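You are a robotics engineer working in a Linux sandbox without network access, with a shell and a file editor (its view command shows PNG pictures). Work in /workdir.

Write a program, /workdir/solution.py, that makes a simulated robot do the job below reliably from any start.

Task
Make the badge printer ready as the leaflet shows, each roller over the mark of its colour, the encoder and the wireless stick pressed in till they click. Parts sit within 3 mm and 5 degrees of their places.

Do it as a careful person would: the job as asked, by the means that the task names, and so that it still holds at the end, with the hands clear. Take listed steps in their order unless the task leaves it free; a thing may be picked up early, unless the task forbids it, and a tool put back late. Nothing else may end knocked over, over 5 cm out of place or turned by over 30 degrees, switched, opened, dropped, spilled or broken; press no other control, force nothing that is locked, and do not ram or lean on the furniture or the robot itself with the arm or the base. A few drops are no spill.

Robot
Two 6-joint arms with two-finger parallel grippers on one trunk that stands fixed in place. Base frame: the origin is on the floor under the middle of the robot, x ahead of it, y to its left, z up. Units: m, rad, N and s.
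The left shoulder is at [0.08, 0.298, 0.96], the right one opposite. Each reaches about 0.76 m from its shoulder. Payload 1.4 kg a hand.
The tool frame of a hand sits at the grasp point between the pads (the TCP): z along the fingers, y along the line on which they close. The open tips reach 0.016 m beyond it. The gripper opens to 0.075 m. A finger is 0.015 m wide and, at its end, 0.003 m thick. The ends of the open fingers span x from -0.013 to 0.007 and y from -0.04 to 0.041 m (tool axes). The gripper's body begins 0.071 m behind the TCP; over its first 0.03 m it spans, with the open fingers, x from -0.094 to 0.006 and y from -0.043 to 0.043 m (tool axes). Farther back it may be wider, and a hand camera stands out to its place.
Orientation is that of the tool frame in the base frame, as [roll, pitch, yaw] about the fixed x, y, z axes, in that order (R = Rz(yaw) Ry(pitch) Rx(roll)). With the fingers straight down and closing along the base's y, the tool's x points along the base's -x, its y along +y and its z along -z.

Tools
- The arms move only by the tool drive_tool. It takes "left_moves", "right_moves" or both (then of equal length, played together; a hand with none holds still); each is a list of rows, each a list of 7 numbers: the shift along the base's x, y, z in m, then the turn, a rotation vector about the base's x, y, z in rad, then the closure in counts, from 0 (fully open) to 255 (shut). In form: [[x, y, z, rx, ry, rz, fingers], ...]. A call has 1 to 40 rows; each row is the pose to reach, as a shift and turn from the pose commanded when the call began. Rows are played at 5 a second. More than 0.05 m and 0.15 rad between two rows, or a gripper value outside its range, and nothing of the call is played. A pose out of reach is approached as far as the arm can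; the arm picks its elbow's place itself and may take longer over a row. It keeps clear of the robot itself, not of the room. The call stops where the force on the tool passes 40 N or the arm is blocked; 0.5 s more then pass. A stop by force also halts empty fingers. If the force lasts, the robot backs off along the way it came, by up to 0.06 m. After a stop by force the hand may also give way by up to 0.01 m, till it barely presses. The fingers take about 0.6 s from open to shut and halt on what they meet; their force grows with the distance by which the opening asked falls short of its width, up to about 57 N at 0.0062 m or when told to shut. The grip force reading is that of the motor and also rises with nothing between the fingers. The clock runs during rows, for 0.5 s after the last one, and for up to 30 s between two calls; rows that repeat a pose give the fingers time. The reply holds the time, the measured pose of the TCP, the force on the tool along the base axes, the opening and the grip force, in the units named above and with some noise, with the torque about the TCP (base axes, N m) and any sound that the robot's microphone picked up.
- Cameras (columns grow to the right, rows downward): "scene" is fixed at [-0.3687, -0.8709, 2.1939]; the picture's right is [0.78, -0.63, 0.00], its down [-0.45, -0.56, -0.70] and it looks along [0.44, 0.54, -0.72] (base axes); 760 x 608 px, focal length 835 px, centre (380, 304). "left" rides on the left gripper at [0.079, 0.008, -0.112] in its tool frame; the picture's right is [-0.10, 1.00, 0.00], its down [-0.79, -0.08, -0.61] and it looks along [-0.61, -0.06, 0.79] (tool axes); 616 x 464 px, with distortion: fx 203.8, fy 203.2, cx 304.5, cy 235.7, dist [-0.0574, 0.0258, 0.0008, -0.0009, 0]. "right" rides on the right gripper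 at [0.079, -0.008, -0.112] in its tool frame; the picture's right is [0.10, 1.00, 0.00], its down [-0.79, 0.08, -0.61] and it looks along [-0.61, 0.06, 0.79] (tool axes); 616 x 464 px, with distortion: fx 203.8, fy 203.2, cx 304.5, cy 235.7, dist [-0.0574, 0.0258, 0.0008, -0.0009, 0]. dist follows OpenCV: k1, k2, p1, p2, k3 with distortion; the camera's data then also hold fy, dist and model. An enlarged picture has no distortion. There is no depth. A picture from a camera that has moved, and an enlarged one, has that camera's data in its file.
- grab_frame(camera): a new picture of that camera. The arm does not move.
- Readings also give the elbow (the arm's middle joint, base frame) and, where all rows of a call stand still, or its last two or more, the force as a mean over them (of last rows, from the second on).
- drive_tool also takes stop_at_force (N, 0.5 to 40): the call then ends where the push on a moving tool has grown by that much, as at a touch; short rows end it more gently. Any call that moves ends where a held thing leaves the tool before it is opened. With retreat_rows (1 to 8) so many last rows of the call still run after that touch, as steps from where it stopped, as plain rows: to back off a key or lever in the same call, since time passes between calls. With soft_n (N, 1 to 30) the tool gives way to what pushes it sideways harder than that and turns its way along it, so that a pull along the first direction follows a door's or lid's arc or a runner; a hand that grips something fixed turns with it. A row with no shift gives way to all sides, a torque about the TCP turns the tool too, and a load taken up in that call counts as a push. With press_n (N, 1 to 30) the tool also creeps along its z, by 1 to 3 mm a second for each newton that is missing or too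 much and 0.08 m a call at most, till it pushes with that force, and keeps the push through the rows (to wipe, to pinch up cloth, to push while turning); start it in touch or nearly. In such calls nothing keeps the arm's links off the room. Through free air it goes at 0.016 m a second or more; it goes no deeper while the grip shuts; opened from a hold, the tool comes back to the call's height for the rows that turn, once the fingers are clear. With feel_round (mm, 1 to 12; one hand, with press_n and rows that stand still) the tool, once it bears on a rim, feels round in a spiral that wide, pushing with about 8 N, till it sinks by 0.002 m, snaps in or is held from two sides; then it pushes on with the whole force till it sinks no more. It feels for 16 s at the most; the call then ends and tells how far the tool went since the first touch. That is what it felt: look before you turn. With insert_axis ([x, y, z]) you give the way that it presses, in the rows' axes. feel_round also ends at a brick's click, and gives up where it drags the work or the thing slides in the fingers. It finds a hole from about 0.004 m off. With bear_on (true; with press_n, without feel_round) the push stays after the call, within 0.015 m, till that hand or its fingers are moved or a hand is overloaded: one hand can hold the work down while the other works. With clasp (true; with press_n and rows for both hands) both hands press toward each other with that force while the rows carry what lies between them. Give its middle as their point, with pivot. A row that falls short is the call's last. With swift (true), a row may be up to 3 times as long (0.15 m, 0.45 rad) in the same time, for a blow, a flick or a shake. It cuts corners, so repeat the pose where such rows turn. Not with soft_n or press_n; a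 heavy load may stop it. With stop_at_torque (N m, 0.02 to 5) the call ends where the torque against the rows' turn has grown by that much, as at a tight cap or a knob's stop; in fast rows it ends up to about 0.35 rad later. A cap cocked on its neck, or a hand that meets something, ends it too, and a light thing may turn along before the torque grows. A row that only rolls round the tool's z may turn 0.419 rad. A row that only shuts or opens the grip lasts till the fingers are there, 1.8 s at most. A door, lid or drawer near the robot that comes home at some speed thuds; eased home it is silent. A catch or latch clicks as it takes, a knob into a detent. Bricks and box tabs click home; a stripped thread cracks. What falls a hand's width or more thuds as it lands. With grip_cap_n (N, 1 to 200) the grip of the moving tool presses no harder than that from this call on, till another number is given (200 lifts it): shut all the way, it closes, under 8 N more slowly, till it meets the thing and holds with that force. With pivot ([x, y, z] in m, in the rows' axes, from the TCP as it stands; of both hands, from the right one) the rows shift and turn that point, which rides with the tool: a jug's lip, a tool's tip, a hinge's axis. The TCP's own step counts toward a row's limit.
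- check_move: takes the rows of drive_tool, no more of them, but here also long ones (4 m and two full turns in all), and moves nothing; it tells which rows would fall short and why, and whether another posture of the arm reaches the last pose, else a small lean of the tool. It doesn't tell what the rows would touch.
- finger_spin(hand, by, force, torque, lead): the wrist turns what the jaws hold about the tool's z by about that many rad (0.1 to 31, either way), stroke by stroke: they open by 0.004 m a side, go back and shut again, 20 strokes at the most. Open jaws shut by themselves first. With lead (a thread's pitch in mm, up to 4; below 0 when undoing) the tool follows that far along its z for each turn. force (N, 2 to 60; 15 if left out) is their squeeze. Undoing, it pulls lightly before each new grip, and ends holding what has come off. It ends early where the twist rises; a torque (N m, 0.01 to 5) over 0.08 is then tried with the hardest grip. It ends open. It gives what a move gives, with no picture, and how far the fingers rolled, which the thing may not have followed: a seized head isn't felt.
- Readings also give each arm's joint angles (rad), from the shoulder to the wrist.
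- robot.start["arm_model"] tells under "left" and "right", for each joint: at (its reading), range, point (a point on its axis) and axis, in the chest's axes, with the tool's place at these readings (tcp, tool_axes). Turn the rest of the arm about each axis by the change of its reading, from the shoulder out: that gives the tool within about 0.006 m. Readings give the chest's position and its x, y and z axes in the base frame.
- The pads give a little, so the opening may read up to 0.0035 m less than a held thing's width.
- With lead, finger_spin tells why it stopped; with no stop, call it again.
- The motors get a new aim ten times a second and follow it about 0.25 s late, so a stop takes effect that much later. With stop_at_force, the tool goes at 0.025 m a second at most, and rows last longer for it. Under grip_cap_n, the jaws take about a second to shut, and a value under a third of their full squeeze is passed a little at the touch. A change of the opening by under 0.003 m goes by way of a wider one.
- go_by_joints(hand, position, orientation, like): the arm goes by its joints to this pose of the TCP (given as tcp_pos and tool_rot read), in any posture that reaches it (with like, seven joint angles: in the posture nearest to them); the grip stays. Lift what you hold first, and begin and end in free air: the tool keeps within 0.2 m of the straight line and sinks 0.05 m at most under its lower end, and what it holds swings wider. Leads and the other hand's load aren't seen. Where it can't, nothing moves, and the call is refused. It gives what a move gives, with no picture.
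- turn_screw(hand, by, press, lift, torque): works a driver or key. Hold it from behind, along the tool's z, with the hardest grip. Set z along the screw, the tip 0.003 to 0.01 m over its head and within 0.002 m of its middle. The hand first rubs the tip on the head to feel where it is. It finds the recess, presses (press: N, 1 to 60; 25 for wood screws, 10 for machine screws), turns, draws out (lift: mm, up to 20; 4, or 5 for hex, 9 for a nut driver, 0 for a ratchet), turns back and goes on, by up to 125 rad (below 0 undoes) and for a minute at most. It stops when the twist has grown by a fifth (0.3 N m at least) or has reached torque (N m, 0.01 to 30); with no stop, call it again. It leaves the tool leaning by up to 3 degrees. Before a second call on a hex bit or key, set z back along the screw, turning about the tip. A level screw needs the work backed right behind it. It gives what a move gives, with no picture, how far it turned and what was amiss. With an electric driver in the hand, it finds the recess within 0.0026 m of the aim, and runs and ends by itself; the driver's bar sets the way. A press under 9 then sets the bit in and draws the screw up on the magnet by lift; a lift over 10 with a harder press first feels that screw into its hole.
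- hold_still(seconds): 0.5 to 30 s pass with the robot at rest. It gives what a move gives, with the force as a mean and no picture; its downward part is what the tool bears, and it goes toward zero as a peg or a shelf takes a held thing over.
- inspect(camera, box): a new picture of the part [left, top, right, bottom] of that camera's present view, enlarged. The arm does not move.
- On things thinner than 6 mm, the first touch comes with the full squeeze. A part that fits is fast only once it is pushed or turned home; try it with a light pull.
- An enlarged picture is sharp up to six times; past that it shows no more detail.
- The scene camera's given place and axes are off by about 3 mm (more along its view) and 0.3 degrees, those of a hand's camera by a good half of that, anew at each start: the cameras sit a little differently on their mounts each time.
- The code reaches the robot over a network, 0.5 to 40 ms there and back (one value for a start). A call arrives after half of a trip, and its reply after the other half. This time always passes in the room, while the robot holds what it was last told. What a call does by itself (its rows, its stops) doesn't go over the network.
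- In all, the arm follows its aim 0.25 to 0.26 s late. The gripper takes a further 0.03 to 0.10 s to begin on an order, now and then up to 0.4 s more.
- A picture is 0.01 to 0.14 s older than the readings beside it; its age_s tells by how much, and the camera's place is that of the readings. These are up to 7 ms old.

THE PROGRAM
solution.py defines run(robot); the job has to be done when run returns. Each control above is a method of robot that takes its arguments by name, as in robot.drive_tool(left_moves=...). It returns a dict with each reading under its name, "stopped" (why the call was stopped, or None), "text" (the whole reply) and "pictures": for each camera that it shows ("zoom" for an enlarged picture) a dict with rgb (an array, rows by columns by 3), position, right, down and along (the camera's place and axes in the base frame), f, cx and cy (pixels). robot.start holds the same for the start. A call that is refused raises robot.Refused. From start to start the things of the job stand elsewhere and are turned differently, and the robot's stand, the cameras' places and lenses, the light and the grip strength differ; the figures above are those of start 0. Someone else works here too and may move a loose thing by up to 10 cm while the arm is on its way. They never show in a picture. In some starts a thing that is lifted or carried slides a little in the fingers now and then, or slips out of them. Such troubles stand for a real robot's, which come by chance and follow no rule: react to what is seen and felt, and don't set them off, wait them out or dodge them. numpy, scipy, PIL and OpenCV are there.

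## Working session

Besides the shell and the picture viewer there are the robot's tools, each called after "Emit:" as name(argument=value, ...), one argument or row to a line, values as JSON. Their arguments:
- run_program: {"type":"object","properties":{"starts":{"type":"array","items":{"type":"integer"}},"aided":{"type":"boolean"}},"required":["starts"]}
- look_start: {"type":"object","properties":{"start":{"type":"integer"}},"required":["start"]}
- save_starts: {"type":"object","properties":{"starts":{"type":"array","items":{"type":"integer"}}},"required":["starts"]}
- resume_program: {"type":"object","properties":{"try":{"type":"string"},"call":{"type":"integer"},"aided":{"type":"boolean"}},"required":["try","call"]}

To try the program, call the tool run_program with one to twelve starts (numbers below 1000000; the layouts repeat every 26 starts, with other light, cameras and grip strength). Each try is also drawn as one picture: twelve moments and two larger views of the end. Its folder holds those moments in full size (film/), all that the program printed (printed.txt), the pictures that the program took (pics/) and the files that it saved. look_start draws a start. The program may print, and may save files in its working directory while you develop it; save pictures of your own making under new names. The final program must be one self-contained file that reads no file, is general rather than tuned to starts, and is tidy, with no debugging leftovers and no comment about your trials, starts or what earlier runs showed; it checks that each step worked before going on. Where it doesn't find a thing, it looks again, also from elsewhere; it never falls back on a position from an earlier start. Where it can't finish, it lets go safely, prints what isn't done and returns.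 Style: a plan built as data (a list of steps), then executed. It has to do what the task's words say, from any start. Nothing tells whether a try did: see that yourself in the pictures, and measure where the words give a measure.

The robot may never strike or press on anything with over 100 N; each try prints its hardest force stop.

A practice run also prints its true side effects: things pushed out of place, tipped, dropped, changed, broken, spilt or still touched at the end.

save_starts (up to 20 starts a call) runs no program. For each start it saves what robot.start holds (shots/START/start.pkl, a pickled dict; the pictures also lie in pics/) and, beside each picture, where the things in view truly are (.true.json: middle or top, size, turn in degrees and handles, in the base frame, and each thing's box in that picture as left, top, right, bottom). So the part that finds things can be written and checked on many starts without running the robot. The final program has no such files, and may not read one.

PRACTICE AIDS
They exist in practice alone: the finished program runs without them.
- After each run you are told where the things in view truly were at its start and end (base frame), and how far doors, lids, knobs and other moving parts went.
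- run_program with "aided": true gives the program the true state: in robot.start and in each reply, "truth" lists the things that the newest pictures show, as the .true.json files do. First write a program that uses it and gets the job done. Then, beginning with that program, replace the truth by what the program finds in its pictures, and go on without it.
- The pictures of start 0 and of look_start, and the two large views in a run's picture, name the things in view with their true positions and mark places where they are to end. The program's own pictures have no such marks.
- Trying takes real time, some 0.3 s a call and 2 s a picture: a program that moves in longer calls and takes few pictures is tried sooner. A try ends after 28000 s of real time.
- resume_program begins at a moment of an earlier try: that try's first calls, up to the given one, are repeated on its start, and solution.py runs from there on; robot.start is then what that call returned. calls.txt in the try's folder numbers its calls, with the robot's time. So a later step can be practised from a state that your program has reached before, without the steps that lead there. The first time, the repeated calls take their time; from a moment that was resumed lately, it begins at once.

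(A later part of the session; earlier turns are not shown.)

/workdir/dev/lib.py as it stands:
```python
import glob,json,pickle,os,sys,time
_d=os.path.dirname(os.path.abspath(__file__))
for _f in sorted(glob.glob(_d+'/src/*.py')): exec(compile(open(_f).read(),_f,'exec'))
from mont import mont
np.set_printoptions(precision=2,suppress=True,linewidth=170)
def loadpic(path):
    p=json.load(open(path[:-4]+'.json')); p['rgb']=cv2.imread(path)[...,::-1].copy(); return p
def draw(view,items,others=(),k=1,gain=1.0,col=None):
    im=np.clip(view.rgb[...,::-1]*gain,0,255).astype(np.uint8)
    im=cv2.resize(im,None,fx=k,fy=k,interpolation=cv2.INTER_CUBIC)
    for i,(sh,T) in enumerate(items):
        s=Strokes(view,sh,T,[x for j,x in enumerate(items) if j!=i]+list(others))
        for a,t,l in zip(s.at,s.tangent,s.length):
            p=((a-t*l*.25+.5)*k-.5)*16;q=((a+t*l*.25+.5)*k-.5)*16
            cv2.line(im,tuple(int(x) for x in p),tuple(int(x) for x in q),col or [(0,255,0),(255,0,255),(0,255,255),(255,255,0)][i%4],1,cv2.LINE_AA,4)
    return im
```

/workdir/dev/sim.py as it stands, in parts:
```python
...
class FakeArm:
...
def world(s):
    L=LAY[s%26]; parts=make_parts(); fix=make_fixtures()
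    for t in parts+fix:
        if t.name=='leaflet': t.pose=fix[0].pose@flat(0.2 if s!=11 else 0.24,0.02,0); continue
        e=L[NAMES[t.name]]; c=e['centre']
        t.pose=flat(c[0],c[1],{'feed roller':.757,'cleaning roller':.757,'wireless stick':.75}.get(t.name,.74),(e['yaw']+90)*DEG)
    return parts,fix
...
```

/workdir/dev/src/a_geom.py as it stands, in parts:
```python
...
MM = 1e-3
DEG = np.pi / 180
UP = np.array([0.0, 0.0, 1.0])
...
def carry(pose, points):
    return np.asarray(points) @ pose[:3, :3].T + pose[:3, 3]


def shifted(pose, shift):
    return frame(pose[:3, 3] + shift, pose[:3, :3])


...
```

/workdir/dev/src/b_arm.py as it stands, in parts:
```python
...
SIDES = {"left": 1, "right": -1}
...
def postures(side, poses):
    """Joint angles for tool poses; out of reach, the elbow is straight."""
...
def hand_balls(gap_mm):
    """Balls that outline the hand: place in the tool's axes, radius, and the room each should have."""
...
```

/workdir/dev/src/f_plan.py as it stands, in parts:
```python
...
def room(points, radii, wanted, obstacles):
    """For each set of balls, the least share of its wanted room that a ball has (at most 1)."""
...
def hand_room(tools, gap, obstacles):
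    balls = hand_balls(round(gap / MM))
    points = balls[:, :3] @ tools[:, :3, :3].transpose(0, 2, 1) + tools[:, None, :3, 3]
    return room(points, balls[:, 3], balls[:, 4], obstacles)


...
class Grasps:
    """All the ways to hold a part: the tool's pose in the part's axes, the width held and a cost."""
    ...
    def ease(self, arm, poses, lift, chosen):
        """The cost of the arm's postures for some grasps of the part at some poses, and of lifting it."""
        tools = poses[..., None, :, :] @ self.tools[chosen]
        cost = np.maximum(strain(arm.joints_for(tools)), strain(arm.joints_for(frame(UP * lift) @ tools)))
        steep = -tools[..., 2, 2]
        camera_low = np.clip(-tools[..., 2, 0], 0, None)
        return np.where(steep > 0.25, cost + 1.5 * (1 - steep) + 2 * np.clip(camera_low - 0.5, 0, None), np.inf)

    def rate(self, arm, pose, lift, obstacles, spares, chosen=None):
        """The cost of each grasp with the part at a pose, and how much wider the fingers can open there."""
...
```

View /workdir/start0/pics/000_scene.png

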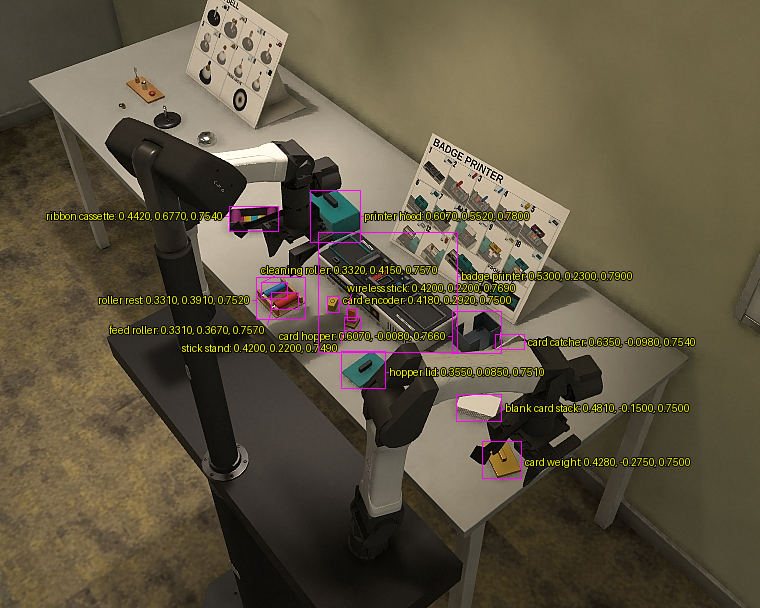

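```bash
cd /workdir/dev; python - <<'E'
import json
L=json.load(open('layouts.json'))
for s in ['0','15','11']:
    print(s)
    for k,v in L[s].items(): print('  ',k,v['centre'],v.get('yaw'),v.get('size'))
E
cat exp4.py; cat exp3.py; ls ../runs
```

```text
0
   feed roller [0.331, 0.367, 0.757] -91.0 [0.022, 0.076, 0.022]
   cleaning roller [0.332, 0.415, 0.757] -91.0 [0.016, 0.076, 0.016]
   ribbon cassette [0.442, 0.677, 0.754] 147.0 [0.13, 0.058, 0.028]
   printer hood [0.607, 0.552, 0.78] 86.0 [0.146, 0.086, 0.08]
   card hopper [0.607, -0.008, 0.766] 177.0 [0.093, 0.06, 0.052]
   blank card stack [0.481, -0.15, 0.75] 120.0 [0.086, 0.054, 0.02]
   card weight [0.428, -0.275, 0.75] 68.0 [0.082, 0.052, 0.02]
   hopper lid [0.355, 0.085, 0.751] -175.0 [0.093, 0.06, 0.023]
   card catcher [0.635, -0.098, 0.754] 179.0 [0.096, 0.06, 0.028]
   card encoder [0.418, 0.292, 0.75] -58.0 [0.018, 0.03, 0.02]
   wireless stick [0.42, 0.22, 0.769] -63.0 [0.018, 0.009, 0.038]
   roller rest [0.331, 0.391, 0.752] -91.0 [0.092, 0.084, 0.024]
   stick stand [0.42, 0.22, 0.749] -63.0 [0.029, 0.033, 0.018]
   badge printer [0.53, 0.23, 0.79] -90.0 [0.376, 0.132, 0.1]
15
   feed roller [0.485, 0.172, 0.757] -55.0 [0.022, 0.076, 0.022]
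   cleaning roller [0.457, 0.211, 0.757] -55.0 [0.016, 0.076, 0.016]
   ribbon cassette [0.577, 0.404, 0.754] -160.0 [0.13, 0.058, 0.028]
   printer hood [0.816, 0.411, 0.78] -123.0 [0.146, 0.086, 0.08]
   card hopper [0.435, -0.266, 0.766] 54.0 [0.093, 0.06, 0.052]
   blank card stack [0.567, -0.206, 0.75] -156.0 [0.086, 0.054, 0.02]
   card weight [0.568, -0.329, 0.75] -68.0 [0.082, 0.052, 0.02]
   hopper lid [0.459, -0.048, 0.751] 10.0 [0.093, 0.06, 0.023]
   card catcher [0.809, -0.269, 0.754] -60.0 [0.096, 0.06, 0.028]
   card encoder [0.438, 0.324, 0.75] 73.0 [0.018, 0.03, 0.02]
   wireless stick [0.488, 0.052, 0.769] -86.0 [0.018, 0.009, 0.038]
   stick stand [0.488, 0.052, 0.749] -86.0 [0.029, 0.033, 0.018]
   roller rest [0.471, 0.191, 0.752] -55.0 [0.092, 0.084, 0.024]
   badge printer [0.63, 0.08, 0.79] -90.0 [0.376, 0.132, 0.1]
11
   feed roller [0.439, 0.416, 0.757] -97.0 [0.022, 0.076, 0.022]
   cleaning roller [0.445, 0.464, 0.757] -97.0 [0.016, 0.076, 0.016]
   ribbon cassette [0.42, 0.267, 0.754] -31.0 [0.13, 0.058, 0.028]
   printer hood [0.406, 0.604, 0.78] -121.0 [0.146, 0.086, 0.08]
   card hopper [0.431, -0.27, 0.766] -169.0 [0.093, 0.06, 0.052]
   blank card stack [0.594, -0.031, 0.75] -3.0 [0.086, 0.054, 0.02]
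   card weight [0.597, -0.149, 0.75] 60.0 [0.082, 0.052, 0.02]
   hopper lid [0.382, 0.046, 0.751] 42.0 [0.093, 0.06, 0.023]
   card catcher [0.419, -0.144, 0.754] 55.0 [0.096, 0.06, 0.028]
   card encoder [0.686, 0.33, 0.75] -39.0 [0.018, 0.03, 0.02]
   wireless stick [0.408, 0.171, 0.769] -85.0 [0.018, 0.009, 0.038]
   roller rest [0.442, 0.44, 0.752] -97.0 [0.092, 0.084, 0.024]
   stick stand [0.408, 0.171, 0.749] -85.0 [0.029, 0.033, 0.018]
   badge printer [0.58, 0.23, 0.79] -90.0 [0.376, 0.132, 0.1]

import pickle
def run(robot):
    T={t['name']:t for t in robot.start['truth']}
    log=[]
    def go(h,pose):
        robot.go_by_joints(hand=h,position=pose[:3,3].tolist(),orientation=to_angles(pose))
        return robot.hold_still(seconds=1.0)
    def snap(h,r,boxes,tag):
        rs=[robot.inspect(camera=h,box=b) for b in boxes]
        for x in rs: T.update({t['name']:t for t in x['truth']})
        log.append(dict(tag=tag,hand=h,read={k:v for k,v in r.items() if k not in('pictures','truth')},pics=[x['pictures']['zoom'] for x in rs]))
    sc=View(robot.start['pictures']['scene'])
    (u,v),z=sc.project(np.array([0.55,0.1,0.78])); hh=min(max(0.33*sc.f/z,48),300); w=hh*1.25
    u=np.clip(u,w,760-w); v=np.clip(v,hh,608-hh)
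    snap('scene',{},[[int(u-w),int(v-hh),int(u+w),int(v+hh)]],'scene')
    for h,y,yaw,tilt,x in (('left',0.42,0,22,0.36),('right',-0.14,0,22,0.36),('left',0.42,0,40,0.47),('right',-0.14,0,40,0.47)):
        r=go(h,frame((x,y,1.06),hand_rotation(yaw*DEG,tilt*DEG)))
        snap(h,r,[[50,20,340,238],[276,20,566,238],[108,20,508,320]],'survey')
    if abs(T['badge printer']['centre'][0]-0.63)<0.01 and abs(T['badge printer']['centre'][1]-0.13)<0.01:
        go('left',frame((0.42,0.25,0.93),hand_rotation(0,0)))
        go('right',frame((0.36,0.07,1.10),hand_rotation(75*DEG,50*DEG)))
        for yaw in (-105,-80,-55,-30,-10,20,45,75,100):
            for g in (0,255):
                try: r=go('left',frame((0.42,0.25,0.93),hand_rotation(yaw*DEG,0)))
                except robot.Refused as e: print(e); continue
                r=robot.drive_tool(left_moves=[[0,0,0,0,0,0,g]]*3)
                snap('right',r,[[220,40,400,175]]+([[150,20,470,260]] if g else []),'grip')
                if yaw==20: snap('left',r,[[150,150,450,375]],'own')
    pickle.dump(dict(T=T,log=log),open('data.pkl','wb'))

import pickle
def run(robot):
    T={t['name']:t for t in robot.start['truth']}
    P=np.array(T['badge printer']['centre']); P[2]=0.74
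    log=[];h='left';s=1
    st={}
    def note(tag,r,pic=False):
        tcp=frame(r[h+'_tcp_pos'],from_angles(r[h+'_tool_rot']))
        e=dict(tag=tag,aim=st['aim'].copy(),tcp=tcp,read={k:v for k,v in r.items() if k not in('pictures','truth')})
        if pic: e['pic']=robot.inspect(camera=h,box=[108,50,508,350])['pictures']['zoom']
        log.append(e); st['q']=postures(s,tcp)[0]; return r
    def go(pose):
        st['aim']=pose; return note('go',robot.go_by_joints(hand=h,position=pose[:3,3].tolist(),orientation=to_angles(pose)))
    def drive(tag,qs,pic=False,grip=255,**kw):
        a=st['aim']; ps=[links(s,q)[-1] for q in qs]
        rows=[[*(p[:3,3]-a[:3,3]),*unturn(p[:3,:3]@a[:3,:3].T),grip] for p in ps]
        r=robot.drive_tool(left_moves=np.array(rows).tolist(),**kw); st['aim']=ps[-1]
        if r['stopped']: print(tag,r['text'])
        return note(tag,r,pic)
    pose=frame(P+[0,0.02,0.14],hand_rotation(0,30*DEG)); go(pose)
    q=postures(s,pose)[0]; sg=np.array([1,-1,-1,1,1,1])
    for d in [0]+[0.4]*7+[-0.4]*10+[0.1]*3+[0.4]*6+[0.1]*6:
        q=q+sg*d*DEG; drive('step',[q,q],True)
    rng=np.random.default_rng(0); band=np.array([0.3,1.3,1.0,0.9,0.9,0.85])*DEG
    for k in range(14):
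        want=shifted(links(s,st['q'])[-1],rng.normal(size=3)*0.002); qw=postures(s,want)[0]
        q=qw+band*np.clip((qw-st['q'])/(0.05*DEG),-1,1); q0=postures(s,st['aim'])[0]
        drive('comp',[q0+(q-q0)*t for t in (0.4,0.7,0.9,1,1)],True); log[-1]['want']=want
    # press on the table
    pose=frame((0.33,0.3,0.9),hand_rotation(0,0))
    things=[np.array(t['centre'][:2]) for t in T.values()]
    best=max(((x,y) for x in np.arange(P[0]-0.19,P[0]-0.13,.02) for y in np.arange(0.1,0.7,.02)),key=lambda p:min(min(norm(p-c) for c in things),0.14)-0.01*abs(p[1]-.3))
    print(best)
    go(frame((*best,0.95),hand_rotation(0,10*DEG)))
    def at(z): return postures(s,frame((*best,z),hand_rotation(0,10*DEG)))[0]
    drive('down',[at(z) for z in np.linspace(0.93,0.775,8)])
    for z in list(np.arange(0.77,0.69,-0.008))+list(np.arange(0.70,0.79,0.012)): drive('press',[at(z)]*3)
    r=drive('stop',[at(z) for z in np.linspace(0.78,0.70,9)],stop_at_force=6)
    print(robot.check_move(left_moves=[[0,0,0.05,0,0,0,255],[1,0,0,0,0,0,255]])['text'])
    for k in range(5): note('after',robot.drive_tool(left_moves=[[0,0,0.01*(k>0),0,0,0,255]]*3))
    pickle.dump(dict(T=T,log=log,P=P),open('data.pkl','wb'))
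002_start0
004_start0
005_start1
005_start10
005_start12
005_start15
005_start35
005_start44
005_start5
005_start9
006_start13
006_start14
006_start9
007_start9
008_start13
008_start14
009_start0
009_start11
009_start15
009_start16
009_start19
009_start2
009_start3
009_start4
009_start5
009_start6
009_start7
009_start8
010_start16
```

```bash
cd /workdir/dev; cat > t15.py <<'E'
from sim import *
for s in range(20):
    parts,fix=world(s)
    o=[]
    for p in parts:
        d=min(norm(p.pose[:2,3]-[0.06,y]) for y in (.3,-.3))
        if d>0.6: o.append('%s %.3f'%(p.name,d))
    P=fix[0].pose
    print(s,P[:2,3],'seat d: mid %.3f hop %.3f cat %.3f'%tuple(min(norm(P[:2,3]+[0,dy]-[0.06,y]) for y in (.3,-.3)) for dy in (0,-.131,.13)),o)
E
python t15.py
```

```text
0 [0.53 0.23] seat d: mid 0.475 hop 0.511 cat 0.474 ['hood 0.602', 'hopper 0.620', 'catcher 0.609']
1 [0.53 0.18] seat d: mid 0.485 hop 0.533 cat 0.470 ['hopper 0.638']
2 [0.58 0.03] seat d: mid 0.586 hop 0.557 cat 0.539 ['hood 0.639']
3 [0.58 0.03] seat d: mid 0.586 hop 0.557 cat 0.539 ['hood 0.603', 'hopper 0.728']
4 [0.58 0.13] seat d: mid 0.547 hop 0.600 cat 0.522 []
5 [0.58 0.13] seat d: mid 0.547 hop 0.600 cat 0.522 ['hood 0.709', 'catcher 0.699']
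6 [0.53 0.23] seat d: mid 0.475 hop 0.511 cat 0.474 ['hood 0.690', 'hopper 0.726', 'card weight 0.645']
7 [ 0.58 -0.07] seat d: mid 0.569 hop 0.529 cat 0.573 ['hood 0.606', 'card stack 0.668']
8 [0.53 0.18] seat d: mid 0.485 hop 0.533 cat 0.470 ['card stack 0.746']
9 [0.58 0.03] seat d: mid 0.586 hop 0.557 cat 0.539 ['catcher 0.698']
10 [0.58 0.13] seat d: mid 0.547 hop 0.600 cat 0.522 []
11 [0.58 0.23] seat d: mid 0.525 hop 0.557 cat 0.523 ['encoder 0.627']
12 [0.58 0.03] seat d: mid 0.586 hop 0.557 cat 0.539 ['hood 0.690', 'card weight 0.664']
13 [0.53 0.18] seat d: mid 0.485 hop 0.533 cat 0.470 ['hood 0.694']
14 [0.53 0.18] seat d: mid 0.485 hop 0.533 cat 0.470 ['catcher 0.617']
15 [0.63 0.08] seat d: mid 0.611 hop 0.622 cat 0.577 ['hood 0.764', 'catcher 0.750']
16 [0.63 0.13] seat d: mid 0.595 hop 0.644 cat 0.571 ['hood 0.692', 'hopper 0.616', 'card stack 0.661']
17 [0.53 0.13] seat d: mid 0.500 hop 0.557 cat 0.472 ['hopper 0.618', 'catcher 0.643']
18 [0.58 0.13] seat d: mid 0.547 hop 0.600 cat 0.522 ['catcher 0.646']
19 [0.48 0.28] seat d: mid 0.420 hop 0.446 cat 0.434 ['hood 0.680', 'catcher 0.722']
```

```bash
cd /workdir/dev; cat > t16.py <<'E'
from sim import *
arms=[FakeArm(n) for n in SIDES]
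def show(s,name):
    parts,fix=world(s); things=parts+fix
    for p in parts:
        seat=fix[0].pose@p.seat
        if p.name==name: break
        p.pose=seat
    g=Grasps(p); ob=[(t.shape,t.pose) for t in things if t is not p]
    for arm in arms:
        for tag,pose,lift,o,sp in [('pick',p.pose,LIFT,ob+[(p.shape,p.pose)],PICK_SPARES)]+[('place%d'%(d/MM),shifted(seat,UP*d),p.guides.max()+.012-d,ob,PLACE_SPARES) for d in p.drops]:
            ch=np.isfinite(g.costs); e=np.full(len(ch),np.inf); e[ch]=g.ease(arm,pose,lift,ch)
            c,_=g.rate(arm,pose,lift,o,sp)
            k=np.argmin(e); T=pose@g.tools[k]
            print(s,name,arm.name,tag,'n ease',np.isfinite(e).sum(),'min %.2f'%e.min(),'n ok',np.isfinite(c).sum(),'min %.2f'%c.min(),'tilt',round(np.arccos(-T[2,2])/DEG),postures(arm.side,T)/DEG)
            if np.isfinite(e).any() and not np.isfinite(c).any():
                ks=np.flatnonzero(np.isfinite(e)); r=np.array([hand_room((pose@g.tools[k])[None],g.widths[k]+sp[-1],o)[0] for k in ks])
                k=ks[r.argmax()]; T=pose@g.tools[k]; b=hand_balls(round((g.widths[k]+sp[-1])/MM)); sh=room(carry(T,b[:,:3])[:,None],b[:,3:4],b[:,4:5],o)
                print('   best room %.2f'%r.max(),'tilt',round(np.arccos(-T[2,2])/DEG),'w',g.widths[k],'ball',b[sh.argmin()]/MM,carry(inv(pose)@T,b[sh.argmin(),:3])/MM)
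for a in sys.argv[1:]:
    s,n=a.split(':'); show(int(s),n)
E
python t16.py 15:encoder 15:hood "15:card stack" 15:catcher "8:card stack" "16:card stack" "0:card weight"
```

```text
15 encoder left pick n ease 122 min 0.00 n ok 89 min 0.00 tilt 0 [ 1.5  45.62 77.2  57.18 -0.   18.5 ]
15 encoder left place0 n ease 18 min 0.64 n ok 0 min inf tilt 40 [-24.16  58.93  43.52  40.11 -15.25 -18.97]
   best room 0.00 tilt 35 w 0.018000000000000002 ball [ 6.08 15.06 12.    0.    2.7 ] [-3.71 15.06 14.57]
15 encoder right pick n ease 6 min 2.10 n ok 0 min inf tilt 70 [ 55.16  84.4   28.46  -1.93 -16.73  -6.28]
   best room -2.10 tilt 65 w 0.03 ball [  86.   -9. -121.   16.    9.] [ -9.   155.31  -2.92]
15 encoder right place0 n ease 8 min 1.72 n ok 0 min inf tilt 65 [41.57 70.54 36.68 14.71 36.97 20.55]
   best room -0.15 tilt 60 w 0.018000000000000002 ball [ 6.25 16.56  3.    0.    3.15] [-9.37 16.56 17.77]
15 hood left pick n ease 0 min inf n ok 0 min inf tilt 180 [ 10.66 119.28   0.   240.72  -0.   -43.66]
15 hood left place0 n ease 8 min 0.87 n ok 8 min 0.87 tilt 45 [-24.79  51.24  47.87  38.66 -17.25 -18.08]
15 hood right pick n ease 0 min inf n ok 0 min inf tilt 180 [ 45.65 111.59   0.   248.41  -0.   -78.65]
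15 hood right place0 n ease 3 min 1.90 n ok 3 min 1.90 tilt 70 [42.21 63.57 42.19 10.41 39.15 17.23]
15 card stack left pick n ease 0 min inf n ok 0 min inf tilt 180 [-48.34 123.75   0.   236.25   0.    72.34]
15 card stack left place19 n ease 12 min 2.22 n ok 0 min inf tilt 75 [-16.53  73.29  31.46  23.06  65.6   47.65]
   best room -3.85 tilt 75 w 0.054 ball [  35.    0. -121.    7.    8.] [ -0.1  140.95  16.2 ]
15 card stack left place24 n ease 12 min 2.22 n ok 0 min inf tilt 75 [-16.53  72.77  31.34  23.69  65.6   47.65]
   best room -3.29 tilt 75 w 0.054 ball [  60.    0. -121.    7.    8.] [  3.26 147.42  -7.71]
15 card stack left place30 n ease 12 min 2.22 n ok 0 min inf tilt 75 [-16.53  72.17  31.14  24.48  65.6   47.65]
   best room -3.90 tilt 70 w 0.054 ball [  60.    0. -121.    7.    8.] [  2.27 148.92   4.8 ]
15 card stack left place36 n ease 12 min 2.22 n ok 0 min inf tilt 75 [-16.53  71.61  30.89  25.3   65.6   47.65]
   best room -4.20 tilt 70 w 0.054 ball [  86.    9. -121.   16.    9.] [ 16.16 157.81 -17.22]
15 card stack left place42 n ease 12 min 2.22 n ok 0 min inf tilt 75 [-16.53  71.08  30.57  26.16  65.6   47.65]
   best room -3.93 tilt 75 w 0.054 ball [  60.    0. -121.    7.    8.] [  4.87 142.42  -7.43]
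15 card stack right pick n ease 680 min 0.02 n ok 485 min 0.02 tilt 10 [ 10.11  60.36  48.17  61.76  -2.39 -13.69]
15 card stack right place19 n ease 36 min 2.10 n ok 3 min 3.46 tilt 70 [ 11.13  69.9   31.98  41.21 -65.27 -63.16]
15 card stack right place24 n ease 36 min 2.10 n ok 12 min 2.85 tilt 70 [ 11.13  69.49  31.65  41.96 -65.27 -63.16]
15 card stack right place30 n ease 36 min 2.10 n ok 17 min 2.60 tilt 70 [ 11.13  69.03  31.18  42.88 -65.27 -63.16]
15 card stack right place36 n ease 36 min 2.10 n ok 17 min 2.60 tilt 70 [ 11.13  68.6   30.65  43.84 -65.27 -63.16]
15 card stack right place42 n ease 36 min 2.10 n ok 18 min 2.14 tilt 70 [ 11.13  68.21  30.05  44.84 -65.27 -63.16]
15 catcher left pick n ease 0 min inf n ok 0 min inf tilt 180 [ -38.23  115.17    0.   -115.17    0.    158.23]
15 catcher left place0 n ease 64 min 0.16 n ok 30 min 0.16 tilt 25 [-4.75 57.04 41.25 56.79 -2.01 -4.31]
15 catcher right pick n ease 5 min 2.05 n ok 0 min inf tilt 70 [ -1.14  83.42  29.93  -0.31 -29.07 -11.67]
   best room -2.10 tilt 65 w 0.0026000000000000003 ball [  86.   -9. -121.   16.    9.] [-170.31   37.7    -2.92]
15 catcher right place0 n ease 0 min inf n ok 0 min inf tilt 180 [ 39.24 118.57   0.   241.43   0.    50.76]
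8 card stack left pick n ease 0 min inf n ok 0 min inf tilt 180 [ -33.58  117.21    0.   -117.21    0.    152.58]
8 card stack left place19 n ease 1050 min 0.06 n ok 74 min 0.09 tilt 16 [-28.65  50.5   48.4   65.83   3.11  61.99]
8 card stack left place24 n ease 1050 min 0.06 n ok 133 min 0.09 tilt 16 [-28.65  50.29  47.64  66.8    3.11  61.99]
8 card stack left place30 n ease 1050 min 0.06 n ok 172 min 0.09 tilt 16 [-28.65  50.06  46.68  67.99   3.11  61.99]
8 card stack left place36 n ease 1050 min 0.06 n ok 200 min 0.09 tilt 16 [-28.65  49.87  45.66  69.2    3.11  61.99]
8 card stack left place42 n ease 1050 min 0.06 n ok 244 min 0.09 tilt 16 [-28.65  49.71  44.57  70.45   3.11  61.99]
8 card stack right pick n ease 0 min inf n ok 0 min inf tilt 180 [   7.48  121.57    0.   -121.57    0.    111.52]
8 card stack right place19 n ease 351 min 0.24 n ok 155 min 0.42 tilt 32 [ 32.02  52.66  47.07  54.02 -19.18 -56.7 ]
8 card stack right place24 n ease 351 min 0.24 n ok 238 min 0.42 tilt 32 [ 32.02  52.42  46.36  54.97 -19.18 -56.7 ]
8 card stack right place30 n ease 351 min 0.24 n ok 265 min 0.42 tilt 32 [ 32.02  52.16  45.46  56.13 -19.18 -56.7 ]
8 card stack right place36 n ease 351 min 0.24 n ok 265 min 0.42 tilt 32 [ 32.02  51.94  44.5   57.31 -19.18 -56.7 ]
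8 card stack right place42 n ease 351 min 0.24 n ok 270 min 0.36 tilt 32 [ 32.02  51.75  43.47  58.53 -19.18 -56.7 ]
16 card stack left pick n ease 0 min inf n ok 0 min inf tilt 180 [-37.9  118.24   0.   241.76  -0.   -86.1 ]
16 card stack left place19 n ease 27 min 2.11 n ok 0 min inf tilt 70 [-12.53  70.26  31.71  38.79  64.4   60.57]
   best room -3.77 tilt 66 w 0.054 ball [  86.    9. -121.   16.    9.] [ 13.36 155.31  -4.06]
16 card stack left place24 n ease 27 min 2.11 n ok 0 min inf tilt 70 [-12.53  69.84  31.38  39.53  64.4   60.57]
   best room -3.29 tilt 75 w 0.054 ball [  60.    0. -121.    7.    8.] [  3.26 142.42  -7.71]
16 card stack left place30 n ease 27 min 2.11 n ok 0 min inf tilt 70 [-12.53  69.37  30.93  40.45  64.4   60.57]
   best room -3.90 tilt 70 w 0.054 ball [  60.    0. -121.    7.    8.] [  2.27 143.92   4.8 ]
16 card stack left place36 n ease 27 min 2.11 n ok 0 min inf tilt 70 [-12.53  68.93  30.42  41.4   64.4   60.57]
   best room -4.08 tilt 66 w 0.054 ball [  86.   -9. -121.   16.    9.] [ -4.25 183.31  -7.81]
16 card stack left place42 n ease 27 min 2.11 n ok 0 min inf tilt 70 [-12.53  68.53  29.83  42.38  64.4   60.57]
   best room -3.93 tilt 75 w 0.054 ball [  60.    0. -121.    7.    8.] [  4.87 142.42  -7.43]
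16 card stack right pick n ease 107 min 1.26 n ok 15 min 2.02 tilt 51 [ -6.6   75.31  30.24  37.6  -38.21 -55.04]
16 card stack right place19 n ease 27 min 2.10 n ok 2 min 3.49 tilt 70 [ 12.33  70.19  31.78  39.11 -64.53 -60.93]
16 card stack right place24 n ease 27 min 2.10 n ok 8 min 3.33 tilt 70 [ 12.33  69.78  31.45  39.85 -64.53 -60.93]
16 card stack right place30 n ease 27 min 2.10 n ok 12 min 3.01 tilt 70 [ 12.33  69.31  31.    40.77 -64.53 -60.93]
16 card stack right place36 n ease 27 min 2.10 n ok 12 min 3.01 tilt 70 [ 12.33  68.87  30.48  41.72 -64.53 -60.93]
16 card stack right place42 n ease 27 min 2.10 n ok 13 min 2.29 tilt 70 [ 12.33  68.47  29.9   42.7  -64.53 -60.93]
0 card weight left pick n ease 4 min 1.75 n ok 0 min inf tilt 65 [-65.6   78.72  34.39   9.68 -38.68 -21.92]
   best room -0.76 tilt 60 w 0.028 ball [  86.   -9. -121.   16.    9.] [156.63   9.     9.2 ]
0 card weight left place0 n ease 40 min 0.06 n ok 15 min 0.09 tilt 15 [ -13.43   52.77   47.28   76.39   14.58 -103.89]
0 card weight left place6 n ease 40 min 0.06 n ok 18 min 0.06 tilt 15 [ -13.43   52.47   46.44   77.52   14.58 -103.89]
0 card weight left place12 n ease 40 min 0.06 n ok 21 min 0.06 tilt 15 [ -13.43   52.21   45.55   78.68   14.58 -103.89]
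0 card weight right pick n ease 59 min 0.00 n ok 46 min 0.00 tilt 0 [ 1.17 43.47 81.11 55.42 -0.   23.17]
0 card weight right place0 n ease 13 min 1.11 n ok 8 min 1.36 tilt 50 [47.7  58.74 42.45 40.08 34.51 35.24]
0 card weight right place6 n ease 13 min 1.11 n ok 11 min 1.11 tilt 50 [47.7  58.38 41.75 41.14 34.51 35.24]
0 card weight right place12 n ease 13 min 1.11 n ok 13 min 1.11 tilt 50 [47.7  58.05 40.99 42.22 34.51 35.24]
```

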